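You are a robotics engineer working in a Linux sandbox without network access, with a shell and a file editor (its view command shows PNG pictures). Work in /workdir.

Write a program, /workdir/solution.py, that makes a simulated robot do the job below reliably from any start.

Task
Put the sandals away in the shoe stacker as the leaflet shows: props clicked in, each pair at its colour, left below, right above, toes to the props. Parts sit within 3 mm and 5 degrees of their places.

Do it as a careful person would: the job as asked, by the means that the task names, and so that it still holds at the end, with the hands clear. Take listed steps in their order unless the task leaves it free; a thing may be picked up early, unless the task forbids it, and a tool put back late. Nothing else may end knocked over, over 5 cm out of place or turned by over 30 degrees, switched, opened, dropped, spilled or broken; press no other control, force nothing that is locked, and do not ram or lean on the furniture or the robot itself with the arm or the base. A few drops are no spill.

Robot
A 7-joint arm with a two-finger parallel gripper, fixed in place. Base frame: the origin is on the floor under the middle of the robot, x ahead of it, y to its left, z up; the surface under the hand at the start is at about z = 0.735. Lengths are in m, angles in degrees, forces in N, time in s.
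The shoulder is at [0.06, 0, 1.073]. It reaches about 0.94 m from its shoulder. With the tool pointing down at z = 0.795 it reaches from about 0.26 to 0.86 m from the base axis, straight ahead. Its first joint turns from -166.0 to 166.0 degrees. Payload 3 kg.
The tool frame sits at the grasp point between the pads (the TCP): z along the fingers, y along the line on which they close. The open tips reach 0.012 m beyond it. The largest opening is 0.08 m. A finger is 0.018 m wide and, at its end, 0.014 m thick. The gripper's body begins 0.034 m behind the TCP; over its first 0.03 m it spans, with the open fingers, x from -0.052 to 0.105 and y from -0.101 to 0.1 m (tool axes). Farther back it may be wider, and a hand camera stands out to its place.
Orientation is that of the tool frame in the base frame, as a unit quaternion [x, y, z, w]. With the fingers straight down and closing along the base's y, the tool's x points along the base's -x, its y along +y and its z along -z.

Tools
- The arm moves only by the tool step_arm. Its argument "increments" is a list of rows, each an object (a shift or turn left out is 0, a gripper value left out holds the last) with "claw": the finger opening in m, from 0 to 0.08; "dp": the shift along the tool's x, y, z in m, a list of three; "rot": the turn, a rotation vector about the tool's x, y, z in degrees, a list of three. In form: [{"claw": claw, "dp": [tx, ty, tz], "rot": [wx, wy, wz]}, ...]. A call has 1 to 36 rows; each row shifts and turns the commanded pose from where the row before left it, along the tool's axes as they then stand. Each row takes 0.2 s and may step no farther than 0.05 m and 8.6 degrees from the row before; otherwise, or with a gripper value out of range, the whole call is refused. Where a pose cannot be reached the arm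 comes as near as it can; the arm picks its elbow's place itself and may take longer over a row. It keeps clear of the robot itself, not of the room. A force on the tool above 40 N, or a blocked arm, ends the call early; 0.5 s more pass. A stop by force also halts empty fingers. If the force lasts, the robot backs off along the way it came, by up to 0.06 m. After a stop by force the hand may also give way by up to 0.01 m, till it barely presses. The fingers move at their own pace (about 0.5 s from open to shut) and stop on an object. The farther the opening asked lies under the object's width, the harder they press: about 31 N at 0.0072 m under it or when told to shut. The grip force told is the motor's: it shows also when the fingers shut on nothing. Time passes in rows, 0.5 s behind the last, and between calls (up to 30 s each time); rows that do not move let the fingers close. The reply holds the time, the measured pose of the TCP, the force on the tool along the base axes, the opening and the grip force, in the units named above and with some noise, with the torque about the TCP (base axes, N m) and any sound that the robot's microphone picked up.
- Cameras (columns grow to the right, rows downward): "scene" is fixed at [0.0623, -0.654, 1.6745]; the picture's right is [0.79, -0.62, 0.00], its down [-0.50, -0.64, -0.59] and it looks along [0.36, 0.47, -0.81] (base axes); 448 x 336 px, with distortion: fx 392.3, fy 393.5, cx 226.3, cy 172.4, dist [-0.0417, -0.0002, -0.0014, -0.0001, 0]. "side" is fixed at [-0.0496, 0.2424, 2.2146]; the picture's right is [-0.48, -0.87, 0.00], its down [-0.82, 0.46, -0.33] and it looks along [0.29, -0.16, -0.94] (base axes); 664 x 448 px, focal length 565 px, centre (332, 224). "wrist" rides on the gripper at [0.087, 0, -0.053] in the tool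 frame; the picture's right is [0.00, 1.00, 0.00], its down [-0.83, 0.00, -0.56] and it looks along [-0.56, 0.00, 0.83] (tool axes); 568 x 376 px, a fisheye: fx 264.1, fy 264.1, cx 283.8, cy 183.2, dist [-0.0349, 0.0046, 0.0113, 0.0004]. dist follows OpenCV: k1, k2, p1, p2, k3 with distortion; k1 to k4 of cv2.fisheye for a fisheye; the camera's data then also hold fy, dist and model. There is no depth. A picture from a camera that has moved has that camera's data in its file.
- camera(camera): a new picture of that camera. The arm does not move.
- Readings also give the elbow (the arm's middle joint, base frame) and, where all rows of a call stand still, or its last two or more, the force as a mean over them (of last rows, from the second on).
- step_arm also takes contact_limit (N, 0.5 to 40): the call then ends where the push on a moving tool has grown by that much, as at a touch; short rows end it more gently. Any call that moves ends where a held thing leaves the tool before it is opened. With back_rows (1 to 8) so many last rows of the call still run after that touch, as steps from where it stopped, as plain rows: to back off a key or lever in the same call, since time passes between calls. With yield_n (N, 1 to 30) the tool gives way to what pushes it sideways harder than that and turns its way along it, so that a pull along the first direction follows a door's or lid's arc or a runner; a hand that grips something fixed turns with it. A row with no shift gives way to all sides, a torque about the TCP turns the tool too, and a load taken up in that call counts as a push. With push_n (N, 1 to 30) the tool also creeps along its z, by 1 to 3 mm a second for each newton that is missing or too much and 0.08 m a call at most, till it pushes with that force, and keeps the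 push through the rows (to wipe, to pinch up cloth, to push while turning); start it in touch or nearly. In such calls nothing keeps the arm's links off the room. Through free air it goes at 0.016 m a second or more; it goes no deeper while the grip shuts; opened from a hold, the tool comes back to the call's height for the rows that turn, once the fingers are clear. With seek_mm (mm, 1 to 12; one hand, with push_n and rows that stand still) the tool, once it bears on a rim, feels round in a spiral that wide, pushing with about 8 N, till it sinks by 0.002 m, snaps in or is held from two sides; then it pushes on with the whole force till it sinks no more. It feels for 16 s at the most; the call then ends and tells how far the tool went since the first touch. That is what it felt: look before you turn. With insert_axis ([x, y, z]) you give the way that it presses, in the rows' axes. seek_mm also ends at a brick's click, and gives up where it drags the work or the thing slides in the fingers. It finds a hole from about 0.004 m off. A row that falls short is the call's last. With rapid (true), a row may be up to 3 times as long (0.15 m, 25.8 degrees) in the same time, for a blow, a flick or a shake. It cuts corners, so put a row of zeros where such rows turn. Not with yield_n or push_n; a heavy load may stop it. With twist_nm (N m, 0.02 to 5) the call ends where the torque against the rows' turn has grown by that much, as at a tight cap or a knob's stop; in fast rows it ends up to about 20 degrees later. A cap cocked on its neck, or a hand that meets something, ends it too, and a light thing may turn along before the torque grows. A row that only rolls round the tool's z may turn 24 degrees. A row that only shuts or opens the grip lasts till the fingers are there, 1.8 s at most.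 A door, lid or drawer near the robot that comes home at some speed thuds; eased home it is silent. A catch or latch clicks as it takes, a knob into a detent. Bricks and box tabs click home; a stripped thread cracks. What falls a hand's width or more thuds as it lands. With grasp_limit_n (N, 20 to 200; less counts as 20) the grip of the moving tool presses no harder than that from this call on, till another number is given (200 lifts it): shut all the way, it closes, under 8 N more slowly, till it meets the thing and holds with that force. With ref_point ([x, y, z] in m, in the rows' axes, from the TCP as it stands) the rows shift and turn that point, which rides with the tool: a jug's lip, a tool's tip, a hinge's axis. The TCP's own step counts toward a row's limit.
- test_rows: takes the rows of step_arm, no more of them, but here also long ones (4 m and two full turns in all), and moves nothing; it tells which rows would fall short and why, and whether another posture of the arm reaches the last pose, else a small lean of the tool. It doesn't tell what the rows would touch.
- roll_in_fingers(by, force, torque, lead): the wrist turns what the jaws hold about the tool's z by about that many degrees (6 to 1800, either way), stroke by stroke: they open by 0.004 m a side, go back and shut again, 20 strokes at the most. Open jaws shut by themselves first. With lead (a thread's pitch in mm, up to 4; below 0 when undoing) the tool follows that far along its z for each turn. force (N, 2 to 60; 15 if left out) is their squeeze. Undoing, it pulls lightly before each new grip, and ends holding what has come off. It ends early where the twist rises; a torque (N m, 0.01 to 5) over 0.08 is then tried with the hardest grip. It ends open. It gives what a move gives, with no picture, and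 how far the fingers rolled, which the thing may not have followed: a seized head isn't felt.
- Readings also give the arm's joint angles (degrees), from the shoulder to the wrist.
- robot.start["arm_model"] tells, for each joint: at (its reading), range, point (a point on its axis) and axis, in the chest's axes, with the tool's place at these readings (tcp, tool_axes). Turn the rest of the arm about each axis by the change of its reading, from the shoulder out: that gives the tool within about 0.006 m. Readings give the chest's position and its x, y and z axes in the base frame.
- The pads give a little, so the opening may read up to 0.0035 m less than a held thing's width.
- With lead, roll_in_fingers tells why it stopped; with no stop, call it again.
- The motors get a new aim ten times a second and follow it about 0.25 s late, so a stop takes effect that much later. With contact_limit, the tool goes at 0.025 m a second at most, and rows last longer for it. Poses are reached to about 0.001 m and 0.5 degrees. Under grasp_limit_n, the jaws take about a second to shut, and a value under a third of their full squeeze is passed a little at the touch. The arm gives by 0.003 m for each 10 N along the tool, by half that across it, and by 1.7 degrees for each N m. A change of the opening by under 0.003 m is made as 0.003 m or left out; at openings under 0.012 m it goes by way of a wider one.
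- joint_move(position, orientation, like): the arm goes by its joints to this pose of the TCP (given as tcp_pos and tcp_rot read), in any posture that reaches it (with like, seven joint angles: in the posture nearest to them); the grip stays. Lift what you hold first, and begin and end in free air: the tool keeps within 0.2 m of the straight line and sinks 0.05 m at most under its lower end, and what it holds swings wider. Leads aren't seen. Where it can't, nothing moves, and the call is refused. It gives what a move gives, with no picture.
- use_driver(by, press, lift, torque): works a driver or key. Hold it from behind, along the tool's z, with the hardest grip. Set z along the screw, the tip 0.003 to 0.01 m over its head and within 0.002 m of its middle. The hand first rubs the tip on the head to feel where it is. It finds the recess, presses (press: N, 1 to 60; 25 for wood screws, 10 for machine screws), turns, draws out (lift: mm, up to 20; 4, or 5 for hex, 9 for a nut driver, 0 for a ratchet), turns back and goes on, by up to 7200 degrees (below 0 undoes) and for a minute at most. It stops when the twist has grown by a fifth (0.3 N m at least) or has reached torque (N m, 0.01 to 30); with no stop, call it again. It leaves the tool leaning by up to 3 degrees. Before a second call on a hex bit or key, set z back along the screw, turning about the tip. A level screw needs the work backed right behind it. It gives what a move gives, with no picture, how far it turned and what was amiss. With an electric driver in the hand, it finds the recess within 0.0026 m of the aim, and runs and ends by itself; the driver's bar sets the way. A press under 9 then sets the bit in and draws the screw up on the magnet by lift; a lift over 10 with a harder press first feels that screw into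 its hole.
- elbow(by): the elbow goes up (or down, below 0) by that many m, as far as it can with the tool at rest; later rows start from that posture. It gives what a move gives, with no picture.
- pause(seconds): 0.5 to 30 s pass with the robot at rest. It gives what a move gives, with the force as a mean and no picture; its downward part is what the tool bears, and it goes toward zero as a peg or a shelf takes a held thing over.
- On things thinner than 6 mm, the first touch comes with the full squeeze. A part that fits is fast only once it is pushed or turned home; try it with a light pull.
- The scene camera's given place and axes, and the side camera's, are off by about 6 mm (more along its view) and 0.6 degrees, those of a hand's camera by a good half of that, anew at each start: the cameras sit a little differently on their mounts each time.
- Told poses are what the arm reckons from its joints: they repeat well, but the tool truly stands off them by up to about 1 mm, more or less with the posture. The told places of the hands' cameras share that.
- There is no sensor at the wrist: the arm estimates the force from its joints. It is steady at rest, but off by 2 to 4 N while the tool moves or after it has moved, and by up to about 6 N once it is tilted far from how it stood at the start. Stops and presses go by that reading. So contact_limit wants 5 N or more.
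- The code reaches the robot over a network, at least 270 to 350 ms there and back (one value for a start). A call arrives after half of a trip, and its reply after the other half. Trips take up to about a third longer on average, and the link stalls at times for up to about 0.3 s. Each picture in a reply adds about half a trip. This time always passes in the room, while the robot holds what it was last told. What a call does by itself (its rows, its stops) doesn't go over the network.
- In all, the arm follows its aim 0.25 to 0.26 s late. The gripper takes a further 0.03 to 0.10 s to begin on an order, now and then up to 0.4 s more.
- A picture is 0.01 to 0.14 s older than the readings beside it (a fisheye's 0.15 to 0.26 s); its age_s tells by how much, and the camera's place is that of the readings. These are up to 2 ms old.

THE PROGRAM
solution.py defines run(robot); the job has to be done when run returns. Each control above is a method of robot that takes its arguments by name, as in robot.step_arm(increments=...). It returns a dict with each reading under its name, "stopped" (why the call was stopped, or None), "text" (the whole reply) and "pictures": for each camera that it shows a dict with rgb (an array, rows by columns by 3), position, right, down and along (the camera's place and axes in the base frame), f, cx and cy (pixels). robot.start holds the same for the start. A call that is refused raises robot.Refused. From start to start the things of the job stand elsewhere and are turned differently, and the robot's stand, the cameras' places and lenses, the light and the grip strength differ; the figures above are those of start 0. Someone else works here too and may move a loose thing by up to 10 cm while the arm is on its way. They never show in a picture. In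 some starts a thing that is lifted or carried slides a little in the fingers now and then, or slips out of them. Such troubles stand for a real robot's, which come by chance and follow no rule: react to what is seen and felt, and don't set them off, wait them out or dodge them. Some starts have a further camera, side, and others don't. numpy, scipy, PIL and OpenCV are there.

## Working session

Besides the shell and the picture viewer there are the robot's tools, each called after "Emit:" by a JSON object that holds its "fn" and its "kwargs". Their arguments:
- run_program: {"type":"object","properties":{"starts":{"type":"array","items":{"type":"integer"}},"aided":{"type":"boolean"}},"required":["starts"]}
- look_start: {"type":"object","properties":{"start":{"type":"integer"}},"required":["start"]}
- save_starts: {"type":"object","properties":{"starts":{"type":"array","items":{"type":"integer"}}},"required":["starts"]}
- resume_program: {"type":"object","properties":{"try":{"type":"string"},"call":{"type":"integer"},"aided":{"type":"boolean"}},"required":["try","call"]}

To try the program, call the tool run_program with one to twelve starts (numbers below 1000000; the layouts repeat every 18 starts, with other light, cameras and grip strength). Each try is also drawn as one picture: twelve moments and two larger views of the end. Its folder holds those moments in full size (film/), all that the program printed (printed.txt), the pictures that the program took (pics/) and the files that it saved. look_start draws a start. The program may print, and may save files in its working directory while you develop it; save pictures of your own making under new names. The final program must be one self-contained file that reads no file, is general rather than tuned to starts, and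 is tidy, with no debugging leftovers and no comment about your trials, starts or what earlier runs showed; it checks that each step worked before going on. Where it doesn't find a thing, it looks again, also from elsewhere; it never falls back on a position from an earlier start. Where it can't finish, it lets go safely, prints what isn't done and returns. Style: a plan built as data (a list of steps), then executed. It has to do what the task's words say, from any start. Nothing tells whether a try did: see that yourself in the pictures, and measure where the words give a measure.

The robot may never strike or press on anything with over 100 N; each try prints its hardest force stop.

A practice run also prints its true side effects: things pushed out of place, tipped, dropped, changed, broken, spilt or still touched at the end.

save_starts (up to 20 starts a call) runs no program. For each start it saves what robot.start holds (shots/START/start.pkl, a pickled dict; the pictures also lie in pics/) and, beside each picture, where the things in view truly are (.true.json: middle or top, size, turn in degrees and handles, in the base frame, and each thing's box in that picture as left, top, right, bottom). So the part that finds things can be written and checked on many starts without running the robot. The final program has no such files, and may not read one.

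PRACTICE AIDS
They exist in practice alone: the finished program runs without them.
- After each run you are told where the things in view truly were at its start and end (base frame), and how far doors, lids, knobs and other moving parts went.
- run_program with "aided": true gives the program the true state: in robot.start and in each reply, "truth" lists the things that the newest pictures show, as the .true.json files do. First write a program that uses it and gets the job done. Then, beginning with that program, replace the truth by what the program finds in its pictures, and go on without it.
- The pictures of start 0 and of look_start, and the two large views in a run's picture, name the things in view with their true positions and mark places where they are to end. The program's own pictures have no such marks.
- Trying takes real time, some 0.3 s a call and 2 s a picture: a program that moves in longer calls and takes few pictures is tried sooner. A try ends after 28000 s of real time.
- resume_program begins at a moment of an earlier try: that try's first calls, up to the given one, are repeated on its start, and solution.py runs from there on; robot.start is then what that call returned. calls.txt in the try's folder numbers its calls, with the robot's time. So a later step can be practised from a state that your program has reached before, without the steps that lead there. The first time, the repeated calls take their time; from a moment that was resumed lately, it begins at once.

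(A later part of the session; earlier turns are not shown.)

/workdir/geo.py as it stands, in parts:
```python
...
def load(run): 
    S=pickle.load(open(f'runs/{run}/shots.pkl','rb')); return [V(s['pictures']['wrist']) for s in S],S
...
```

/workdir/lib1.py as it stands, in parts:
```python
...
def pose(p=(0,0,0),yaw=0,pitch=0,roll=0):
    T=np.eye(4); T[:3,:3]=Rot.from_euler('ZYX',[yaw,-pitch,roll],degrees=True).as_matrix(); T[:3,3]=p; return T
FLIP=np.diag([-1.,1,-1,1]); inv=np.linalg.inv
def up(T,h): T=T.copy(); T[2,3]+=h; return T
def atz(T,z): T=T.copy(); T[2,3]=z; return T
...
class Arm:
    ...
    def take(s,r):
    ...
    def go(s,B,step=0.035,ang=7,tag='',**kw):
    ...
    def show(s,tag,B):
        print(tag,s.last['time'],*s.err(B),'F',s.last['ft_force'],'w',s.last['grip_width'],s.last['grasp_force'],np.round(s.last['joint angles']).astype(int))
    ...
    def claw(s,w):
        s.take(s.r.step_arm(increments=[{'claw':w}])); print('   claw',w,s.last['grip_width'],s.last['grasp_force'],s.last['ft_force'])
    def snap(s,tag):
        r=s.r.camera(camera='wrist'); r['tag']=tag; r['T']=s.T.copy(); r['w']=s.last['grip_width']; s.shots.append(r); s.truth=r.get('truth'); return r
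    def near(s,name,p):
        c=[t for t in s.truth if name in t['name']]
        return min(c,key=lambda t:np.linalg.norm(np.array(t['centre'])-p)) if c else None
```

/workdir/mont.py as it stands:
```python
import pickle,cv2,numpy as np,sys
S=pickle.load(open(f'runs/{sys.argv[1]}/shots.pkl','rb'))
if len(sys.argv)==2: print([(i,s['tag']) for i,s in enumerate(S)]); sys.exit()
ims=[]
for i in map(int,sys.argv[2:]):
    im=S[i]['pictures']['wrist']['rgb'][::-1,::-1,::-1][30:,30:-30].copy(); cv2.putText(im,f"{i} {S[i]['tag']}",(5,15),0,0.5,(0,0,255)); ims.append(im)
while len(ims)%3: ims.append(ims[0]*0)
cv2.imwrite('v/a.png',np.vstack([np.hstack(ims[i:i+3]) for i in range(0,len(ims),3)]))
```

View /workdir/v/a.png

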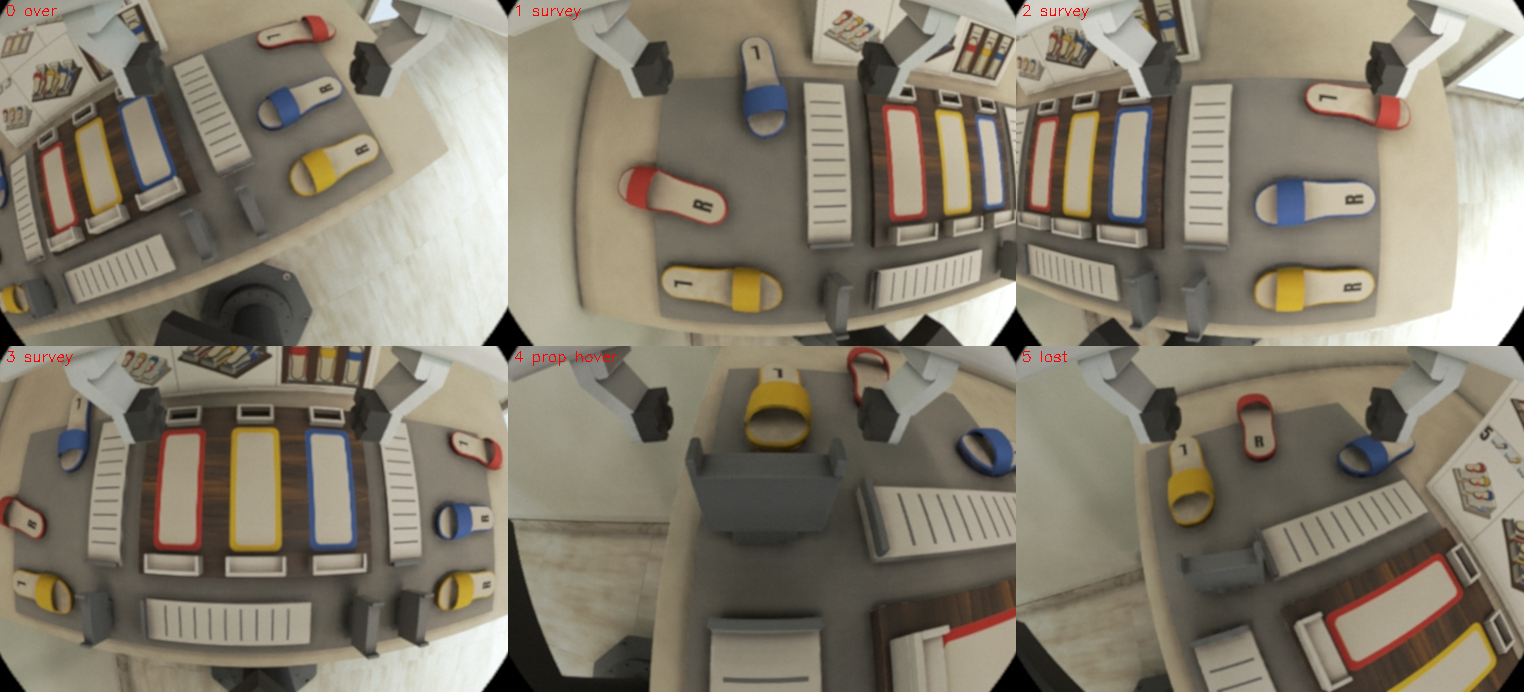

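```bash
cd /workdir && python3 - <<'E'
import json,glob,numpy as np,pickle
for s in range(18):
    th={}
    for f in glob.glob(f'shots/{s}/pics/*.true.json'):
        for t in json.load(open(f))['things']: th[(t['name'],tuple(t['centre']))]=t
    th=list(th.values())
    b=[t for t in th if t['name']=='stacker base'][0]
    y=np.radians(b['yaw']+90); R=np.array([[np.cos(y),np.sin(y)],[-np.sin(y),np.cos(y)]])
    st=pickle.load(open(f'shots/{s}/start.pkl','rb'))
    print(s,'base',b['centre'][:2],b['yaw']+90,'tcp',st['tcp_pos'],list(st['pictures']))
    o=[]
    for t in sorted(th,key=lambda t:t['name']):
        if 'sandal' in t['name'] or 'leaf' in t['name']:
            p=R@(np.array(t['centre'][:2])-b['centre'][:2]); c=np.array(t['centre'][:2]); a=np.radians(t['yaw']); g=c-0.022*np.array([np.cos(a),np.sin(a)])
            tw=(t['yaw']-np.degrees(np.arctan2(g[1],g[0]-0.06))+135)%360-135
            o.append('%s(%d,%d,%d|r%d t%d)'%(t['name'][0],p[0]*1000,p[1]*1000,(t['yaw']-b['yaw']-90+180)%360-180,np.hypot(g[0]-0.06,g[1])*100,tw))
    print('   ',' '.join(o))
st=pickle.load(open(f'shots/0/start.pkl','rb')); print(st['arm_model']); print({k:v for k,v in st.items() if k not in('pictures','arm_model','truth')})
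E
```

```text
0 base [0.497, -0.008] 0.0 tcp [0.497, -0.16, 1.0678] ['scene', 'wrist', 'side']
    b(131,311,-178|r66 t154) b(-49,-358,91|r54 t136) r(88,-431,-51|r66 t-11) r(-8,339,-87|r55 t-126) s(292,16,-92|r73 t-94) y(-162,410,-98|r50 t205) y(-177,-410,118|r51 t176)
1 base [0.357, 0.416] 45.0 tcp [0.4197, 0.3055, 1.0437] ['scene', 'wrist', 'side']
    b(110,304,-171|r74 t157) b(-49,-357,91|r54 t124) r(82,-424,-96|r66 t-67) r(-45,424,75|r66 t27) s(253,21,-88|r76 t-97) y(-164,358,-92|r57 t214) y(-165,-357,88|r44 t129)
2 base [0.497, -0.008] 0.0 tcp [0.4564, -0.0558, 1.0324] ['scene', 'wrist', 'side']
    b(65,358,-88|r62 t-124) b(-49,-358,91|r54 t136) r(96,-412,-84|r66 t-47) r(-49,433,117|r56 t71) s(243,28,-92|r68 t-95) y(-207,350,-78|r42 t223) y(-174,-377,65|r47 t122)
3 base [0.392, 0.452] 45.0 tcp [0.3564, 0.3291, 1.0784] ['scene', 'wrist', 'side']
    b(65,357,-88|r77 t-124) b(-50,-358,91|r58 t121) r(107,-347,149|r73 t170) r(-55,388,87|r67 t44) s(241,-9,-90|r80 t-96) y(-190,347,-119|r58 t190) y(-156,-358,84|r49 t120)
4 base [0.428, 0.487] 45.0 tcp [0.4015, 0.3311, 1.0118] ['scene', 'wrist', 'side']
    b(64,358,-88|r81 t-122) b(-50,-357,91|r62 t118) r(84,-345,179|r75 t199) r(-50,358,-87|r72 t-127) y(-181,442,-46|r67 t-99) y(-161,-416,113|r57 t151)Traceback (most recent call last):
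  File "<stdin>", line 7, in <module>
IndexError: list index out of range
```

```bash
cd /workdir && cat > lay.py <<'E'
import json,glob,numpy as np,pickle
for s in range(18):
    th={}
    for f in glob.glob(f'shots/{s}/pics/*.true.json'):
        for t in json.load(open(f))['things']: th[(t['name'],tuple(t['centre']))]=t
    th=list(th.values())
    b=[t for t in th if t['name']=='stacker base']
    if not b: print(s,'no base'); continue
    b=b[0]
    y=np.radians(b['yaw']+90); R=np.array([[np.cos(y),np.sin(y)],[-np.sin(y),np.cos(y)]])
    st=pickle.load(open(f'shots/{s}/start.pkl','rb'))
    print(s,'base',b['centre'][:2],b['yaw']+90,'tcp',np.round(st['tcp_pos'],2),len(st['pictures']))
    o=[]
    for t in sorted(th,key=lambda t:t['name']):
        if 'sandal' in t['name']:
            p=R@(np.array(t['centre'][:2])-b['centre'][:2]); c=np.array(t['centre'][:2]); a=np.radians(t['yaw']); g=c-0.022*np.array([np.cos(a),np.sin(a)])
            tw=(t['yaw']-np.degrees(np.arctan2(g[1],g[0]-0.06))+135)%360-135
            o.append('%s(%d,%d,%d|r%d t%d)'%(t['name'][0],p[0]*1000,p[1]*1000,(t['yaw']-b['yaw']-90+180)%360-180,np.hypot(g[0]-0.06,g[1])*100,tw))
    if s>4: print('   ',' '.join(o))
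st=pickle.load(open(f'shots/0/start.pkl','rb')); print(st['arm_model']); print([k for k,v in st.items()])
E
python3 lay.py
```

```text
0 base [0.497, -0.008] 0.0 tcp [ 0.5  -0.16  1.07] 3
1 base [0.357, 0.416] 45.0 tcp [0.42 0.31 1.04] 3
2 base [0.497, -0.008] 0.0 tcp [ 0.46 -0.06  1.03] 3
3 base [0.392, 0.452] 45.0 tcp [0.36 0.33 1.08] 3
4 base [0.428, 0.487] 45.0 tcp [0.4  0.33 1.01] 3
5 no base
6 base [0.547, 0.092] 0.0 tcp [0.41 0.32 1.03] 3
    b(64,358,-88|r72 t-128) b(-50,-358,91|r52 t124) r(64,-434,57|r64 t90) r(-32,411,-88|r69 t222) y(-178,339,85|r51 t31) y(-183,-395,-144|r43 t-101)
7 base [0.547, 0.092] 0.0 tcp [0.45 0.06 1.04] 3
    b(64,358,-88|r72 t-128) b(-50,-358,91|r52 t124) r(64,-358,94|r62 t121) r(-44,435,101|r67 t52) y(-157,441,81|r60 t23) y(-165,-358,88|r43 t129)
8 base [0.463, 0.523] 45.0 tcp [0.26 0.42 1.01] 3
    b(64,357,-88|r85 t-120) b(-43,-383,72|r68 t99) r(65,-357,94|r77 t116) r(-49,357,-87|r76 t-124) y(-188,386,63|r64 t18) y(-171,-389,-89|r55 t-58)
9 base [0.392, 0.452] 45.0 tcp [0.08 0.39 1.  ] 3
    b(65,357,-88|r77 t-124) b(-26,-347,91|r60 t119) r(66,-347,91|r68 t115) r(-49,357,-87|r68 t-129) y(-159,406,69|r60 t18) y(-132,-382,-94|r50 t-60)
10 base [0.357, 0.487] 45.0 tcp [0.52 0.21 1.  ] 3
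    b(157,348,-68|r86 t-103) b(-49,-357,91|r56 t116) r(49,-387,85|r66 t109) r(-49,357,-87|r71 t-132) y(-165,357,-92|r64 t215) y(-132,-417,-86|r49 t-54)
11 base [0.547, 0.042] 0.0 tcp [ 0.47 -0.09  1.02] 3
    b(187,339,155|r78 t126) b(-50,-358,91|r55 t128) r(97,-435,-175|r72 t217) r(-50,358,-87|r60 t-131) y(-181,387,-48|r53 t-104) y(-185,-368,89|r46 t138)
12 base [0.392, 0.523] 45.0 tcp [0.41 0.26 1.02] 3
    b(64,357,-88|r84 t-125) b(-50,-358,91|r60 t114) r(103,-364,148|r76 t166) r(-49,357,-87|r75 t-129) y(-165,357,-92|r67 t218) y(-164,-358,88|r50 t117)
13 base [0.392, 0.452] 45.0 tcp [0.42 0.16 1.04] 3
    b(65,357,-88|r77 t-124) b(-50,-358,91|r58 t121) r(95,-328,-35|r67 t-14) r(-49,357,-87|r68 t-129) y(-164,394,89|r60 t39) y(-164,-358,88|r48 t125)
14 base [0.392, 0.523] 45.0 tcp [0.44 0.25 1.01] 3
    b(108,300,179|r85 t148) b(-50,-358,91|r60 t114) r(65,-358,94|r71 t114) r(-49,357,-87|r75 t-129) y(-159,318,92|r62 t47) y(-164,-358,88|r50 t117)
15 no base
16 base [0.428, 0.346] 45.0 tcp [0.3  0.34 0.98] 3
    b(119,345,-122|r72 t209) b(-50,-357,91|r60 t132) r(72,-443,47|r73 t87) r(-15,359,102|r58 t68) y(-136,434,-85|r57 t224) y(-165,-357,88|r52 t137)
17 base [0.428, 0.416] 45.0 tcp [0.4  0.1  1.04] 3
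    b(161,343,147|r82 t120) b(-50,-357,91|r61 t125) r(71,-426,78|r74 t111) r(-32,359,-141|r67 t181) y(-185,403,-68|r58 t-119) y(-181,-373,123|r52 t165)
{'at': [11.15, -15.85, -29.65, 134.21, -9.01, 60.03, -13.06], 'range': [[-164.0, 164.0], [-99.0, 99.0], [-164.0, 164.0], [6.0, 174.0], [-164.0, 164.0], [-33.0, 179.0], [-209.0, 119.0]], 'point': [[0.06, 0.0, 0.0], [0.06, 0.0, 0.0], [-0.0247, -0.0167, 0.304], [0.0509, -0.0434, 0.3236], [0.4115, -0.1401, 0.2019], [0.4115, -0.1401, 0.2019], [0.4971, -0.16, 0.0948]], 'axis': [[0.0, 0.0, 1.0], [-0.1933, 0.9811, 0.0], [-0.268, -0.0528, 0.962], [0.2989, 0.9447, 0.1351], [0.8434, -0.1953, -0.5006], [0.2253, 0.9743, -0.0004], [-0.0013, -0.0001, -1.0]], 'slides': [False, False, False, False, False, False, False], 'tcp': [0.497, -0.16, -0.0052], 'tool_axes': [[-1.0, -0.0006, 0.0013], [-0.0006, 1.0, -0.0001], [-0.0013, -0.0001, -1.0]]}
['stopped', 'text', 'time', 'tcp_pos', 'tcp_rot', 'ft_force', 'moment', 'grip_width', 'grasp_force', 'joint angles', 'elbow', 'chest position', 'chest axes', 'pictures', 'arm_model']
```

```bash
cd /workdir && python3 - <<'E'
import pickle,cv2,numpy as np
ims=[]
for s in range(18):
    st=pickle.load(open(f'shots/{s}/start.pkl','rb')); im=st['pictures']['wrist']['rgb'][::-1,::-1,::-1]
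    im=cv2.resize(im,None,fx=0.55,fy=0.55,interpolation=cv2.INTER_AREA); cv2.putText(im,str(s),(5,15),0,0.5,(0,0,255)); ims.append(im)
while len(ims)%5: ims.append(ims[0]*0)
cv2.imwrite('v/a.png',np.vstack([np.hstack(ims[i:i+5]) for i in range(0,len(ims),5)]))
E
grep -h -B3 -A3 "LOST" runs/005_start{1,3,7}/printed.txt runs/004_start0/printed.txt | cut -c1-220
```

```text
    >> 31.6 ['heard: thud', 'stopped in row 4: the held thing left the tool; the commanded pose is ']
over 31.6 [-211.81  -90.63   -0.3 ] [ 0.    0.   68.57] F [0.1, 3.9, -2.5] w 0.0 26.6 [ 58   2  22 142  -1  37 -33]
   inhand over 31.6 [  1.4   43.05 141.7 ] -80 0 0.0 26.6
LOST [0.1458, 0.4676, 0.9218]
   TRUE prop [-153.44  200.11   22.5 ] -11.0 0 [0.743, 0.818]
== prop [0.325, 0.194, 0.78] 45.0 twist -81.20694318291933
above 41.5 [0.3 0.  0.1] [0.04 0.11 0.23] F [-3.1, 2.0, -0.2] w 0.08 0.1 [ 20 -17  19 169  12  28  73]
--
   inhand lift1 240.6 [-14.65  -0.57  32.02] -91 0 0.0573 0.1
    >> 241.3 ['stopped in row 1: the held thing left the tool; the commanded pose is ']
   inhand lift2 241.3 [-14.    -0.56  41.45] -91 0 0.0 29.4
LOST [0.533, 0.2923, 0.7944]
   TRUE stacker deck [   0.71 -212.84   -4.5 ] -90.0 0 [0.743, 0.764]
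== right [0.078, 0.688, 0.763] 132.0 twist 44.939859083055865
above 250.6 [-0.18 -0.12  0.2 ] [ 0.12 -0.3   0.1 ] F [-0.3, -1.7, -0.6] w 0.0699 0.1 [ 72  35  17  98 -13  49 -37]
--
    >> 180.5 ['stopped in row 3: the held thing left the tool; the commanded pose is ']
   inhand lift1 180.5 [-12.44  -2.15  33.62] -91 0 0.0146 0.1
   inhand lift2 181.9 [-12.55  -1.65 129.93] -91 0 0.0 27.8
LOST [0.5322, 0.3079, 0.883]
   TRUE stacker deck [ -2.  214.   -4.5] -91.0 0 [0.743, 0.764]
== deck [0.371, 0.158, 0.753] -7.0 twist 58.16117580388911
above 189.6 [-0.57 -0.31 -0.4 ] [-0.08  0.09  0.19] F [-0.4, 1.1, 0.1] w 0.076 0.0 [ 32 -14  -8 167  -4  28 -55]
```

View /workdir/v/a.png

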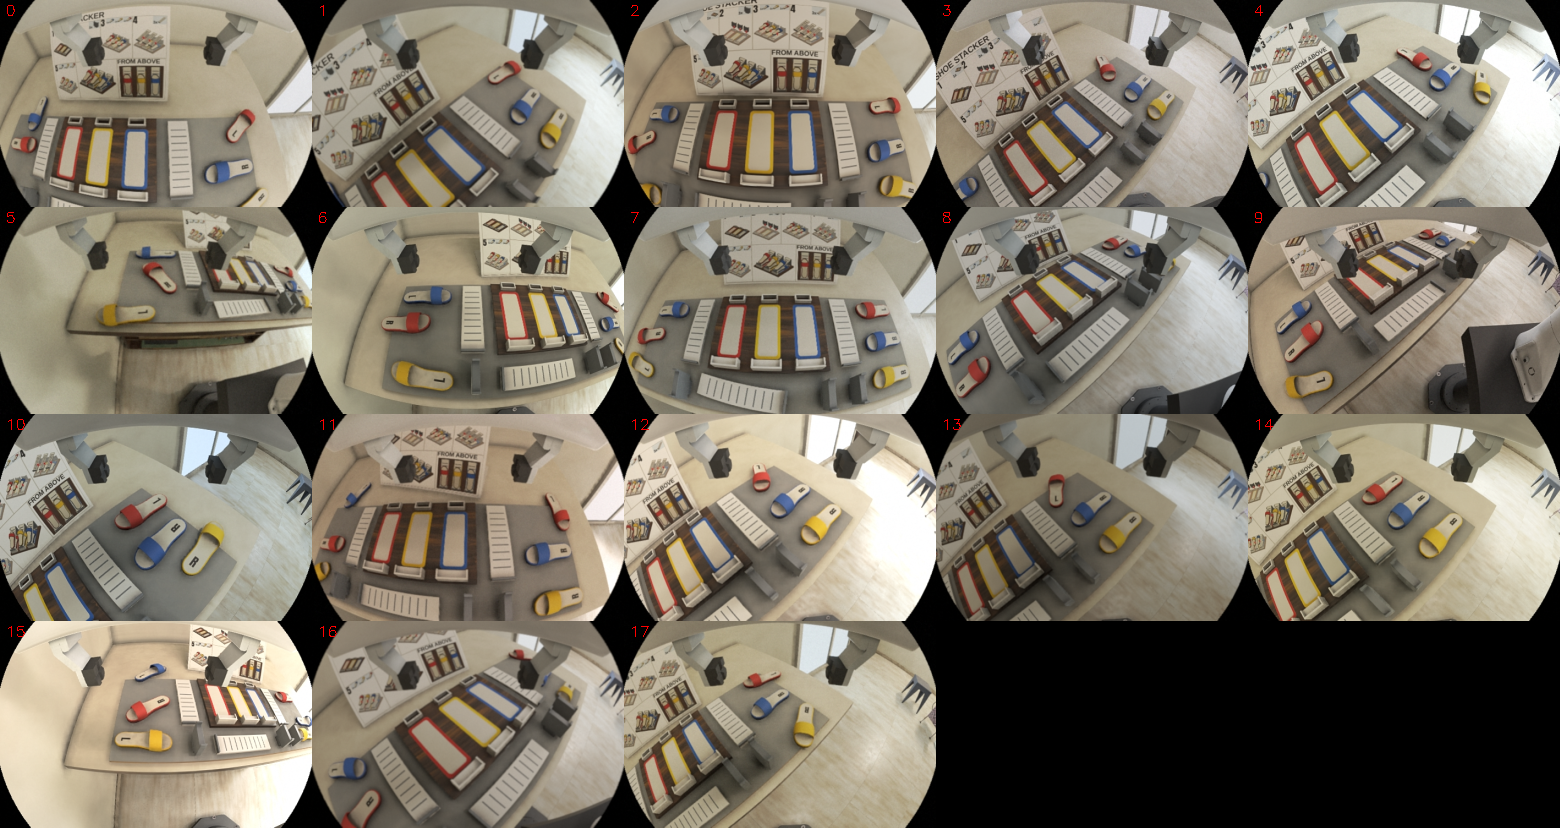

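```bash
cd /workdir && cat > kin.py <<'E'
import numpy as np
from scipy.spatial.transform import Rotation as Rot
class Kin:
    def __init__(s, start):
        m=start['arm_model']; C=np.eye(4); C[:3,:3]=np.array(start['chest axes']).T; C[:3,3]=start['chest position']
        s.at=np.radians(m['at']); s.lo,s.hi=np.radians(m['range']).T
        s.axis=np.array(m['axis'])@C[:3,:3].T; s.axis/=np.linalg.norm(s.axis,axis=1)[:,None]
        s.point=np.array(m['point'])@C[:3,:3].T+C[:3,3]
        T=np.eye(4); T[:3,:3]=Rot.from_matrix(np.array(m['tool_axes']).T).as_matrix(); T[:3,3]=m['tcp']; s.tool=C@T
    def fk(s,q):
        Rs=Rot.from_rotvec(s.axis*(q-s.at)[:,None]).as_matrix(); R=np.eye(3); t=np.zeros(3); A=[];P=[]
        for Ri,a,p in zip(Rs,s.axis,s.point):
            A.append(R@a); P.append(R@p+t); t=t+R@(p-Ri@p); R=R@Ri
        T=np.eye(4); T[:3,:3]=R; T[:3,3]=t
        return T@s.tool,np.array(A),np.array(P)
    def ik(s,T,q,margin=np.radians(4),n=40):
        q=np.array(q,float); rest=q.copy(); w=np.array([0.1,0.1,1,0.05,0.5,0.05,0.02])
        for i in range(n):
            F,A,P=s.fk(q); e=np.r_[T[:3,3]-F[:3,3],0.3*Rot.from_matrix(T[:3,:3]@F[:3,:3].T).as_rotvec()]
            if i>8 and np.linalg.norm(e)<3e-4: return q
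            J=np.vstack([np.cross(A,F[:3,3]-P).T,0.3*A.T]); free=np.ones(7,bool)
            for k in range(2):
                Jf=J*free; G=Jf.T@np.linalg.inv(Jf@Jf.T+1e-4*np.eye(6))
                d=G@e+(np.eye(7)-G@Jf)@(free*w*(rest-q))*(0.5 if i<8 else 0)
                d*=min(1,0.4/np.abs(d).max())
                out=(q+d<s.lo+margin)|(q+d>s.hi-margin)
                if not out.any(): break
                if k==0: q=np.where(out,np.clip(q+d,s.lo+margin,s.hi-margin),q); free=~out
            q=np.clip(q+d,s.lo+margin,s.hi-margin)
        return None
    def plain(s,T):
        az=np.arctan2(T[1,3],T[0,3]-0.06); hd=np.arctan2(-T[0,1],T[1,1])
        q7=(az-hd+np.radians(225))%(2*np.pi)-np.radians(225)
        return np.clip(np.array([az,0.3,0,2.0,0,1.0,q7]),s.lo+0.1,s.hi-0.1)
E
python3 - <<'E'
import pickle,time
from kin import *; from lib1 import pose,FLIP
np.set_printoptions(precision=0,suppress=True)
k=Kin(pickle.load(open('shots/0/start.pkl','rb')))
t=time.time()
for r in (0.25,0.28,0.35,0.5,0.7,0.76,0.78,0.79,0.8):
    o=[]
    for tw in (0,120,-115,-125,-135,-145):
        T=pose((0.06+r,0,0.7565),tw)@FLIP; q=k.ik(T,k.plain(T)); o.append('-' if q is None else str(np.degrees(q).round().astype(int)))
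    print(r,*o)
print(time.time()-t)
for r in (0.8,0.82,0.84,0.86,0.88,0.9):
    o=[]
    for p in (5,10,15,20,25,30,35):
        T=pose((0.06+r,0,0.7565),0,p)@FLIP; q=k.ik(T,k.plain(T)); o.append('-' if q is None else str(np.degrees(q[3]).round().astype(int)))
    print(r,*o)
E
```

```text
0.25 [-28  22  42 170  65 -16 -52] [ -28   22   42  170   65  -16 -172] [-28  22  42 170  65 -16  63] [ 11  19   7 161 110  -2  34] [ -28   18    7  163 -104    2 -142] [ -12   19   -7  161 -110   -2 -124]
0.28 [ -7  17  17 170  39  -8 -30] [  -7   17   17  170   39   -8 -150] [ -7  17  17 170  39  -8  85] [ -7  17  18 170  40  -8  95] [   7   18  -21  167  -58   -7 -180] [   7   17  -18  170  -40   -8 -185]
0.35 [  0  18   0 161   0   0   0] [   0   18    0  161    0    0 -120] [  0  18   0 161   0   0 115] [  4  18   0 161  15   1 114] [  -8   19    2  160  -27    1 -205] [  -4   18    0  161  -15    1 -204]
0.5 [  0  29   0 135   0  16   0] [   0   29    0  135    0   16 -120] [  0  29   0 135   0  16 115] [ 10  29  -8 134  14  17 115] [ -21   31   17  133  -28   19 -205] [ -10   29    8  134  -14   17 -205]
0.7 [ 0 52  0 87  0 40  0] [   0   52    0   87    0   40 -120] [  0  52   0  87   0  40 115] [ 13  54 -15  87  18  42 115] [ -26   59   32   86  -38   47 -205] [ -13   54   15   87  -18   42 -205]
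0.76 [ 0 64  0 65  0 52  0] [   0   64    0   65    0   52 -120] [  0  64   0  65   0  52 115] [ 13  66 -21  64  24  54 115] [ -27   76   48   62  -54   63 -205] [ -13   66   21   64  -24   54 -205]
0.78 [ 0 70  0 53  0 57  0] [   0   70    0   53    0   57 -120] [  0  70   0  53   0  57 115] [ 13  73 -26  52  29  60 115] - [ -13   73   26   52  -29   60 -205]
0.79 [ 0 74  0 45  0 61  0] [   0   74    0   45    0   61 -120] [  0  74   0  45   0  61 115] [ 14  79 -32  43  35  65 115] - [ -14   79   32   43  -35   65 -205]
0.8 - - - - - -
0.4934420585632324
0.8 50 60 67 72 76 79 81
0.82 - 46 56 63 68 72 74
0.84 - - 39 51 58 63 66
0.86 - - - - 43 51 55
0.88 - - - - - - 36
0.9 - - - - - - -
```

```bash
cd /workdir && cat > e2.py <<'E'
def run(robot):
    a=Arm(robot)
    try: job(a)
    finally: pickle.dump(a.shots,open('shots.pkl','wb'))
def job(a):
    k=Kin(a.r.start); r=a.r
    def jm(T,q,tag):
        t=a.last['time']
        try: a.take(r.joint_move(position=T[:3,3].tolist(),orientation=Rot.from_matrix(T[:3,:3]).as_quat().tolist(),like=np.degrees(q).tolist())); a.aim=T.copy()
        except r.Refused as e: print('refused',e)
        print(tag,'dt',round(a.last['time']-t,1),'like',np.degrees(q).round()); a.show(tag,T)
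    def test(path):
        rows=[];A=a.aim
        for B in path:
            D=inv(A)@B; rows.append({'dp':D[:3,3].tolist(),'rot':Rot.from_matrix(D[:3,:3]).as_rotvec(degrees=True).tolist()});A=B
        x=r.test_rows(increments=rows); print('TEST',{k:v for k,v in x.items() if k!='truth'})
    a.go(pose((0.4,0.45,1.05),45,-10)@FLIP); a.snap('over')
    b=a.near('stacker base',0); yaw=b['yaw']+90; B=pose((*b['centre'][:2],0.7575),yaw)
    for i,(u,v,p) in enumerate([(-0.03,-0.3,-20),(-0.03,0,-20),(-0.05,0.28,-10)]):
        a.go(B@pose((u,v,0.22),0,p)@FLIP,tag='survey'); a.snap('survey')
    things={}
    for s in a.shots:
        for t in s['truth']: things[(t['name'],tuple(t['centre']))]=t
    things=list(things.values()); loc=lambda t:(inv(B)@np.r_[t['centre'],1])[:3]
    test([up(a.aim,-0.05)]); test([up(a.aim,-0.05),pose((0.9,0.5,0.8),45)@FLIP])
    red=max([t for t in things if t['name'].startswith('red')],key=lambda t:loc(t)[1])
    O=pose((*red['centre'][:2],0.743),red['yaw']); T=O@pose((-0.022,0,0.0135))@FLIP
    a.go(up(T,0.12),tag='gap by rows'); a.snap('hover')
    a.go(up(T,0.04),tag='gap lower'); a.go(up(T,0.12),tag='gap up')
    H=B@pose((-0.03,0,0.2))@FLIP
    a.go(H,tag='home by rows'); a.go(up(H,0.02),tag='home again')
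    jm(H,k.plain(H),'reset')
    q=k.ik(up(T,0.15),k.plain(T)); print(q)
    if q is not None: jm(up(T,0.15),q,'gap by joints'); a.go(up(T,0.04),tag='gap lower'); a.go(up(T,0.15),tag='gap up')
    blue=max([t for t in things if t['name'].startswith('blue')],key=lambda t:loc(t)[1])
    O=pose((*blue['centre'][:2],0.743),blue['yaw'])
    best=None
    for p in (10,15,20,25,30):
        for y in (90,-90):
            for sg in (1,-1):
                G=pose((0.038,0,0.033),y,p*sg); T=O@G@FLIP; q=k.ik(T,k.plain(T)); q2=k.ik(up(T,0.08),k.plain(T))
                if best is None and q is not None and q2 is not None and np.degrees(q[3])>45: best=(G,T,q); print('strap grip',p*sg,y,np.degrees(q))
    G,T,q=best
    a.go(up(T,0.12),claw=0.055,tag='strap above'); a.snap('strap above'); a.go(up(T,0.04),tag='strap hover'); a.snap('strap hover')
    a.go(T,step=0.02,contact_limit=8,tag='down'); a.take(r.step_arm(increments=[{'claw':0}])); a.show('grip',T); a.snap('strap grip')
    a.go(up(T,0.05),step=0.02,tag='lift'); a.snap('strap lifted'); print(a.near('blue',a.T[:3,3]))
    S=B@pose((-0.03,-0.216,0.05),0); T2=S@G@FLIP
    a.go(atz(a.aim,0.9)); a.go(atz(T2,0.9),tag='stage'); a.snap('strap carried'); print(a.near('blue',a.T[:3,3]))
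    T2=B@pose((0,-0.1,0))@G@FLIP
    a.go(atz(T2,0.9)); a.go(up(T2,0.02),tag='over'); a.go(up(T2,-0.002),step=0.004,contact_limit=6,tag='set'); a.claw(0.055); a.go(up(T2,0.1)); a.snap('set'); t=a.near('blue',T2[:3,3]); print(loc(t),t)
    for lim,w in ((20,0),(200,0.040),(200,0.036),(200,0)):
        t=a.near('blue',T2[:3,3]); O=pose((*t['centre'][:2],0.7575),t['yaw']); T=O@pose((-0.022,0.0025,0.0135))@FLIP
        a.go(up(T,0.08),claw=0.07); a.go(T,step=0.02,contact_limit=8); a.take(r.step_arm(increments=[{'claw':w}],grasp_limit_n=lim)); a.show('foam %s %s'%(lim,w),T)
        a.go(up(T,0.02),step=0.01,tag='up'); a.snap('foam'); t=a.near('blue',T2[:3,3]); print(loc(t),t['yaw'],t['tilt'])
        a.go(T,step=0.01,tag='dn'); a.claw(0.07); a.go(up(T,0.08)); a.snap('foam done'); t=a.near('blue',T2[:3,3]); print(loc(t),t['yaw'],t['tilt'])
    print(a.last['text'])
E
cat lib1.py kin.py e2.py > solution.py
```

```text
(no output)
```

Emit:
{"fn": "run_program", "kwargs": {"starts": [8], "aided": true}}

```text
start 8: the program ran to its end; ended at 115 s after 74 calls; force stops 0; side effects: none; picture: runs/006_start8/film.png
truly, at the start (base frame, m): red beach sandal middle [0.762, 0.316, 0.763], turned 139.0 degrees; stacker deck middle [0.31, 0.675, 0.753], turned -45.0 degrees; red beach sandal middle [0.175, 0.741, 0.763], turned -42.0 degrees; yellow beach sandal middle [0.056, 0.663, 0.763], turned 108.0 degrees; stacker deck middle [0.308, 0.424, 0.753], turned -135.0 degrees; yellow beach sandal middle [0.617, 0.126, 0.763], turned -44.0 degrees; blue beach sandal middle [0.256, 0.821, 0.763], turned -43.0 degrees; stacker deck middle [0.616, 0.37, 0.753], turned -45.0 degrees; blue beach sandal middle [0.703, 0.221, 0.763], turned 117.0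 degrees; deck prop middle [0.186, 0.545, 0.78], turned 45.0 degrees; deck prop middle [0.431, 0.3, 0.78], turned 45.0 degrees; deck prop middle [0.484, 0.247, 0.78], turned 45.0 degrees; grey work board middle [0.428, 0.487, 0.739], turned -45.0 degrees; stacker base middle [0.463, 0.523, 0.763], turned -45.0 degrees
truly, at the end (base frame, m): red beach sandal middle [0.762, 0.316, 0.763], turned 139.0 degrees; stacker deck middle [0.31, 0.675, 0.753], turned -45.0 degrees; red beach sandal middle [0.175, 0.741, 0.763], turned -42.0 degrees; yellow beach sandal middle [0.056, 0.663, 0.763], turned 108.0 degrees; stacker deck middle [0.308, 0.424, 0.753], turned -135.0 degrees; yellow beach sandal middle [0.617, 0.126, 0.763], turned -44.0 degrees; blue beach sandal middle [0.533, 0.448, 0.777], turned 43.0 degrees; stacker deck middle [0.616, 0.37, 0.753], turned -45.0 degrees; blue beach sandal middle [0.703, 0.221, 0.763], turned 117.0 degrees; deck prop middle [0.186, 0.545, 0.78], turned 45.0 degrees; deck prop middle [0.431, 0.3, 0.78], turned 45.0 degrees; deck prop middle [0.484, 0.247, 0.78], turned 45.0 degrees; stacker base middle [0.463, 0.523, 0.763], turned -45.0 degrees; grey work board middle [0.428, 0.487, 0.739], turned -45.0 degrees; stacker leaflet middle [0.646, 0.729, 0.868], turned -53.0 degrees
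 [-0.08 -0.76  1.9 ] [ 0.02 -0.19 -0.23] F [1.1, -0.1, 1.2] w 0.0205 33.0 [  32   48   10   90   10   44 -103]
   claw 0.055 0.0555 0.1 [1.1, 0.0, 1.4]
[-0.   -0.1   0.02] {'name': 'blue beach sandal', 'centre': [0.533, 0.45, 0.777], 'size': [0.16, 0.059, 0.04], 'yaw': 45.0, 'tilt': 0, 'foot_top_z': [0.757, 0.797]}
foam 20 0 69.4 [ 0.02 -0.41 -0.5 ] [ 0.13 -0.32 -0.08] F [-0.1, -0.6, 1.0] w 0.0392 8.7 [ 55  41 -11 107  14  32 -10]
up 70.8 [-0.48 -0.91 -0.5 ] [ 0.09 -0.21 -0.08] F [0.4, -0.6, -1.5] w 0.0327 18.0 [ 55  39 -12 108  13  34 -10]
[-0.   -0.1   0.04] 44.0 0
dn 72.7 [-0.58 -0.71 -0.4 ] [ 0.13 -0.32 -0.08] F [0.3, -1.4, 1.0] w 0.0327 17.7 [ 55  41 -11 107  14  32 -10]
   claw 0.07 0.0697 0.1 [0.1, -1.4, 1.4]
[-0.   -0.1   0.02] 44.0 0
foam 200 0.04 82.0 [-0.34 -1.12  0.  ] [ 0.09 -0.21 -0.1 ] F [0.0, 0.6, 0.3] w 0.0408 3.7 [ 55  41 -11 107  14  32  -9]
up 83.5 [-0.24 -0.42 -0.5 ] [ 0.09 -0.21  0.05] F [0.0, 0.3, -0.3] w 0.0406 3.2 [ 56  39 -12 108  13  34  -9]
[-0.   -0.1   0.04] 45.0 0
dn 85.3 [-0.74 -0.62 -0.1 ] [ 0.09 -0.21 -0.06] F [-1.0, -0.2, 1.5] w 0.0406 3.0 [ 55  41 -11 107  14  32  -9]
   claw 0.07 0.0696 0.0 [-1.0, -0.3, 2.0]
[-0.   -0.1   0.02] 45.0 0
foam 200 0.036 95.2 [-0.38 -0.81 -0.7 ] [ 0.19 -0.17  0.03] F [-0.4, 0.4, 0.1] w 0.0372 6.8 [ 55  41 -11 107  14  32 -10]
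up 96.6 [-0.28 -0.21 -0.4 ] [ 0.09 -0.21  0.03] F [-0.3, 0.2, -2.1] w 0.0371 7.0 [ 55  39 -12 108  13  34 -10]
[-0.   -0.1   0.04] 45.0 0
dn 98.5 [-0.18 -0.41 -0.5 ] [ 0.19 -0.17  0.03] F [0.7, 0.0, -0.7] w 0.0371 6.2 [ 55  41 -11 107  14  33 -10]
   claw 0.07 0.0701 0.1 [0.8, 0.1, -0.3]
[-0.   -0.1   0.02] 45.0 0
foam 200 0 108.3 [-0.88 -0.61  0.1 ] [ 0.15 -0.06  0.03] F [0.2, -0.3, -0.2] w 0.031 31.1 [ 55  41 -11 107  14  33 -10]
up 109.7 [-0.28 -0.91  0.2 ] [ 0.04 -0.11  0.03] F [1.3, -0.5, -2.1] w 0.0309 30.7 [ 55  39 -12 108  13  34 -10]
[-0.   -0.1   0.04] 43.0 0
dn 111.6 [-0.48 -0.61  0.4 ] [ 0.15 -0.06  0.03] F [1.1, -0.9, 1.5] w 0.0309 30.8 [ 54  41 -11 107  13  33 -10]
   claw 0.07 0.0698 0.1 [1.1, -0.8, 1.9]
[-0.   -0.1   0.02] 43.0 0
time: 114.2
tcp_pos: [0.5152, 0.4348, 0.8508]
tcp_rot: [-0.384, 0.924, 0.001, 0.001]
ft_force: [0.9, 1.9, -0.2]
moment: [-0.13, 0.09, -0.02]
grip_width: 0.0698
grasp_force: 0.1
joint angles: [55.7, 31.7, -12.6, 109.4, 10.4, 39.9, -8.1]
elbow: [0.2071, 0.184, 1.3]
joints allow a turn about the tool's z of: [150.0, -240.0]
chest position: [-0.0, 0.0002, 1.073]
chest axes: [[1.0, 0.0, 0.0], [0.0, 1.0, -0.0001], [0.0, 0.0001, 1.0]]
```

```bash
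cd /workdir && head -42 runs/006_start8/printed.txt | cut -c1-420; python3 mont.py 006_start8 3 5 6 7 8 9 11 15 17
```

```text
survey 5.5 [-0.02  0.05  0.  ] [ 0.08 -0.    0.15] F [1.0, 0.5, 1.0] w 0.08 0.0 [ 38  39 -15  75   3  86 -21]
survey 8.6 [-0.09 -0.19 -0.7 ] [-0.02 -0.04  0.17] F [0.6, 0.6, 1.6] w 0.08 0.1 [58 32 -8 84  6 84  4]
survey 11.9 [-0.15  0.47 -0.3 ] [0.08 0.22 0.08] F [0.6, -1.2, -0.2] w 0.08 0.1 [75 39  0 73  5 76 28]
TEST {'stopped': None, 'text': 'every row is in reach', 'every row is in reach': '', 'pictures': {}}
TEST {'stopped': None, 'text': 'would fall short: row 2 (row 2: the arm is stretched; short by 0.323 m and 5.0 degrees; no clear posture reaches the last pose from here)', 'would fall short': 'row 2 (row 2: the arm is stretched; short by 0.323 m and 5.0 degrees; no clear posture reaches the last pose from here)', 'pictures': {}}
gap by rows 16.7 [-0.15  0.38  0.9 ] [-0.15 -0.07 -0.09] F [1.5, 0.6, 1.6] w 0.08 0.1 [ 93  53 -15  67  14  61 118]
gap lower 18.6 [-0.25  0.18  0.9 ] [-0.15 -0.07  0.06] F [0.5, 0.8, 1.9] w 0.08 0.1 [ 92  61 -14  66  15  55 118]
gap up 20.0 [-0.45  0.18  0.5 ] [-0.15 -0.07  0.06] F [0.7, 0.4, -0.2] w 0.08 0.1 [ 92  53 -15  67  13  61 119]
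home by rows 23.4 [ 0.01 -0.09 -0.3 ] [0.17 0.19 0.18] F [-1.5, 0.5, 0.3] w 0.08 0.1 [ 60  21  -8 107   4  52   5]
home again 24.4 [ 0.41 -0.09 -0.4 ] [ 0.11  0.04 -0.08] F [0.2, 0.7, -0.7] w 0.08 0.1 [ 60  20  -8 106   4  54   6]
reset dt 1.4 like [ 53.  17.   0. 115.   0.  57.   8.]
reset 25.8 [ 0.31 -0.39  0.2 ] [-0.04  0.11 -0.08] F [-1.0, 0.6, 1.6] w 0.08 0.1 [ 52  21   1 107   0  52   8]
[ 1.72  0.92 -0.44  1.16  0.38  1.14  2.01]
gap by joints dt 3.5 like [ 98.  53. -25.  67.  22.  65. 115.]
gap by joints 29.3 [0.15 0.18 0.  ] [-0.15 -0.07  0.06] F [0.7, 0.1, 1.1] w 0.08 0.1 [ 99  53 -26  66  23  66 114]
gap lower 30.9 [0.15 0.28 0.7 ] [-0.11  0.04  0.06] F [0.5, 0.4, -0.1] w 0.08 0.1 [ 97  62 -23  65  24  57 114]
gap up 32.6 [ 0.35 -0.62 -0.3 ] [-0.11  0.04  0.06] F [-0.2, 0.4, -0.4] w 0.08 0.0 [ 99  53 -26  67  23  66 114]
strap grip 15 90 [77.14 71.39 -3.47 51.52 -5.77 44.16 33.09]
strap above 36.8 [-0.49 -0.48  0.6 ] [-0.09  0.17  0.09] F [-0.3, -1.3, 0.1] w 0.055 0.0 [ 83  59 -14  58   6  51  27]
strap hover 38.7 [0.81 0.32 0.2 ] [-0.01  0.1  -0.28] F [-0.2, -1.9, 2.0] w 0.055 0.0 [ 84  67 -15  55   8  46  27]
down 41.6 [-0.09 -0.08  0.1 ] [-0.17  0.15 -0.18] F [0.0, -0.9, 0.0] w 0.055 0.0 [ 83  72 -14  51   8  45  28]
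grip 42.8 [-0.09 -0.18 -0.1 ] [-0.17  0.15 -0.18] F [-0.5, -1.0, 0.6] w 0.0241 32.2 [ 83  72 -14  51   8  45  28]
lift 44.7 [ 0.31 -0.48 -0.9 ] [-0.17  0.15 -0.18] F [0.0, 0.4, -0.4] w 0.0205 32.8 [ 84  66 -15  56   8  46  28]
{'name': 'blue beach sandal', 'centre': [0.257, 0.82, 0.817], 'size': [0.16, 0.059, 0.04], 'yaw': -43.0, 'tilt': 6, 'foot_top_z': [0.789, 0.845]}
stage 50.8 [-0.29 -1.42 -0.1 ] [-0.07 -0.17 -0.07] F [0.6, 0.8, 0.3] w 0.0205 32.8 [  24   35    8   94   12   55 -111]
{'name': 'blue beach sandal', 'centre': [0.595, 0.349, 0.891], 'size': [0.16, 0.059, 0.04], 'yaw': 45.0, 'tilt': 6, 'foot_top_z': [0.863, 0.919]}
over 54.2 [-0.08 -0.76  0.8 ] [ 0.13 -0.23 -0.25] F [0.9, 0.0, 0.2] w 0.0205 32.6 [  32   46   10   91   11   45 -103]
    >> 56.5 ['stopped in row 6: the force on the tool changed by as much as was aske']
set 56.5 [-0.08 -0.76  1.9 ] [ 0.02 -0.19 -0.23] F [1.1, -0.1, 1.2] w 0.0205 33.0 [  32   48   10   90   10   44 -103]
   claw 0.055 0.0555 0.1 [1.1, 0.0, 1.4]
[-0.   -0.1   0.02] {'name': 'blue beach sandal', 'centre': [0.533, 0.45, 0.777], 'size': [0.16, 0.059, 0.04], 'yaw': 45.0, 'tilt': 0, 'foot_top_z': [0.757, 0.797]}
foam 20 0 69.4 [ 0.02 -0.41 -0.5 ] [ 0.13 -0.32 -0.08] F [-0.1, -0.6, 1.0] w 0.0392 8.7 [ 55  41 -11 107  14  32 -10]
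up 70.8 [-0.48 -0.91 -0.5 ] [ 0.09 -0.21 -0.08] F [0.4, -0.6, -1.5] w 0.0327 18.0 [ 55  39 -12 108  13  34 -10]
[-0.   -0.1   0.04] 44.0 0
dn 72.7 [-0.58 -0.71 -0.4 ] [ 0.13 -0.32 -0.08] F [0.3, -1.4, 1.0] w 0.0327 17.7 [ 55  41 -11 107  14  32 -10]
   claw 0.07 0.0697 0.1 [0.1, -1.4, 1.4]
[-0.   -0.1   0.02] 44.0 0
foam 200 0.04 82.0 [-0.34 -1.12  0.  ] [ 0.09 -0.21 -0.1 ] F [0.0, 0.6, 0.3] w 0.0408 3.7 [ 55  41 -11 107  14  32  -9]
up 83.5 [-0.24 -0.42 -0.5 ] [ 0.09 -0.21  0.05] F [0.0, 0.3, -0.3] w 0.0406 3.2 [ 56  39 -12 108  13  34  -9]
[-0.   -0.1   0.04] 45.0 0
dn 85.3 [-0.74 -0.62 -0.1 ] [ 0.09 -0.21 -0.06] F [-1.0, -0.2, 1.5] w 0.0406 3.0 [ 55  41 -11 107  14  32  -9]
   claw 0.07 0.0696 0.0 [-1.0, -0.3, 2.0]
```

View /workdir/v/a.png

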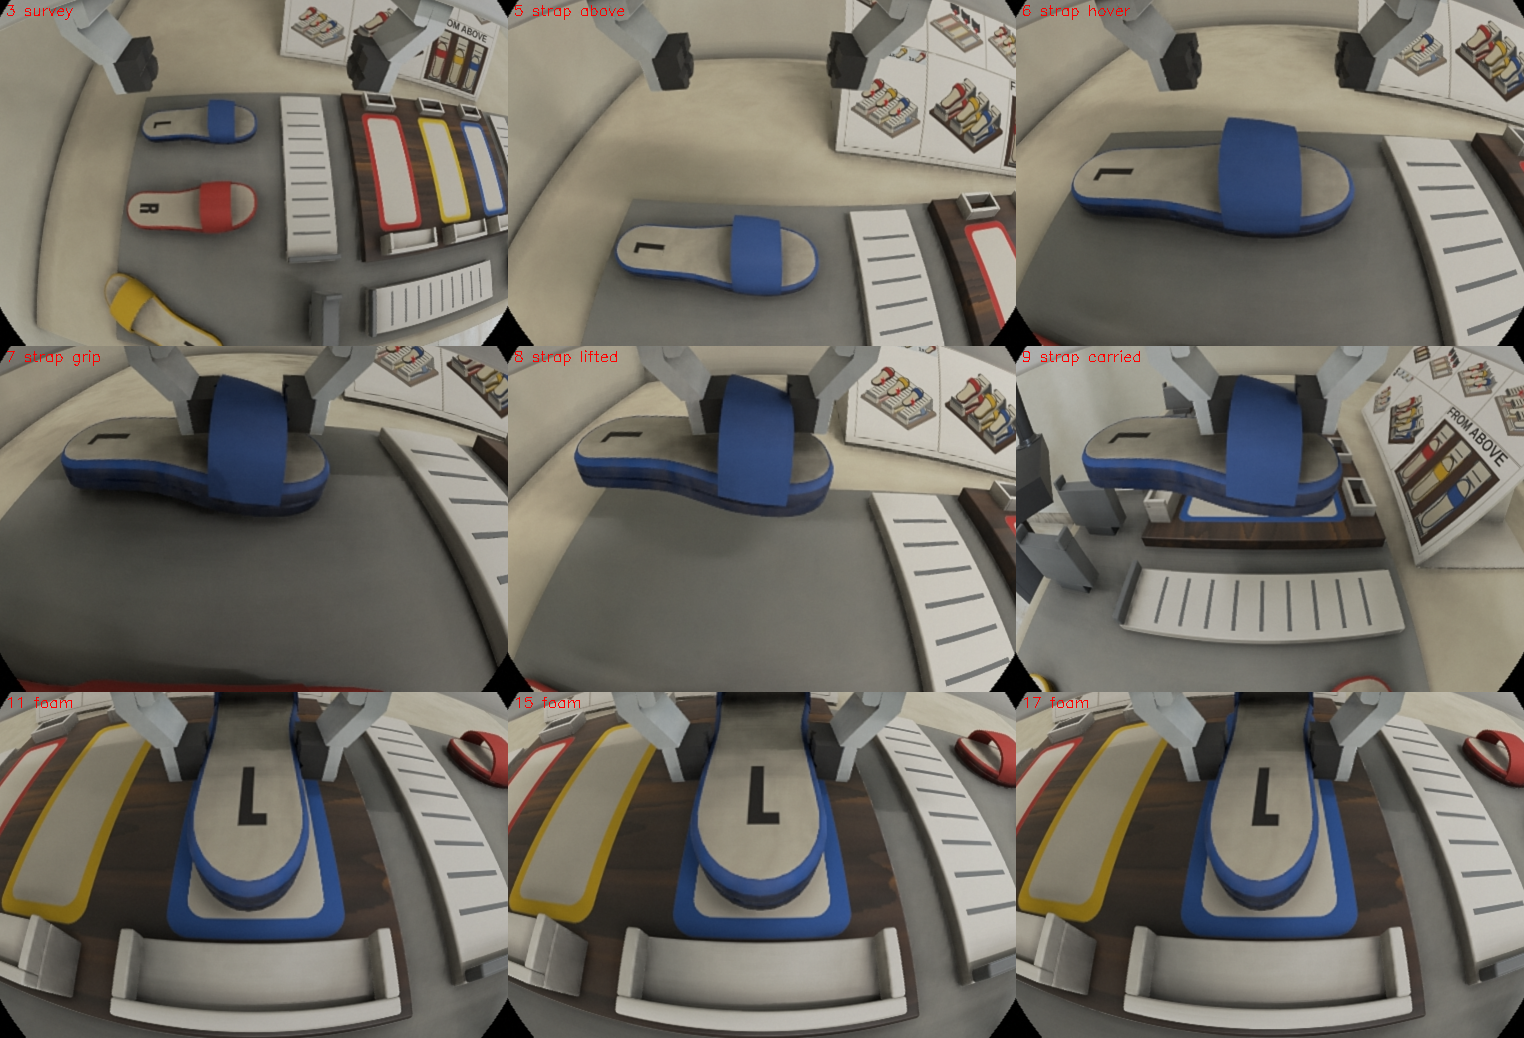

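```bash
cd /workdir
python3 - <<'E'
from geo import *
tiles=[]
for run,i in (('005_start1',3),('005_start15',2),('005_start5',1),('005_start7',3),('005_start3',2),('006_start8',3)):
    Vs,S=load(run); im=Vs[i].rgb[::-1,::-1].astype(np.float32)[90:]
    b=cv2.GaussianBlur(im,(0,0),1.5)+5
    c=np.log(b[...,2]/b[...,0]); L=b.mean(2)
    m=(abs(c)<0.3)&(L>60)
    ref=np.median(c[m]); print(run,ref)
    tiles.append(np.hstack([im[...,::-1],np.dstack([np.clip((c-ref)*700+80,0,255)]*3)]))
im=np.vstack([np.hstack(tiles[i:i+2]) for i in (0,2,4)])
cv2.imwrite('v/a.png',cv2.resize(im.astype(np.uint8),None,fx=0.8,fy=0.8,interpolation=cv2.INTER_AREA))
E
```

```text
005_start1 -0.17194694
005_start15 -0.14517805
005_start5 -0.19225343
005_start7 -0.12127367
005_start3 -0.111533836
006_start8 -0.112142056
```

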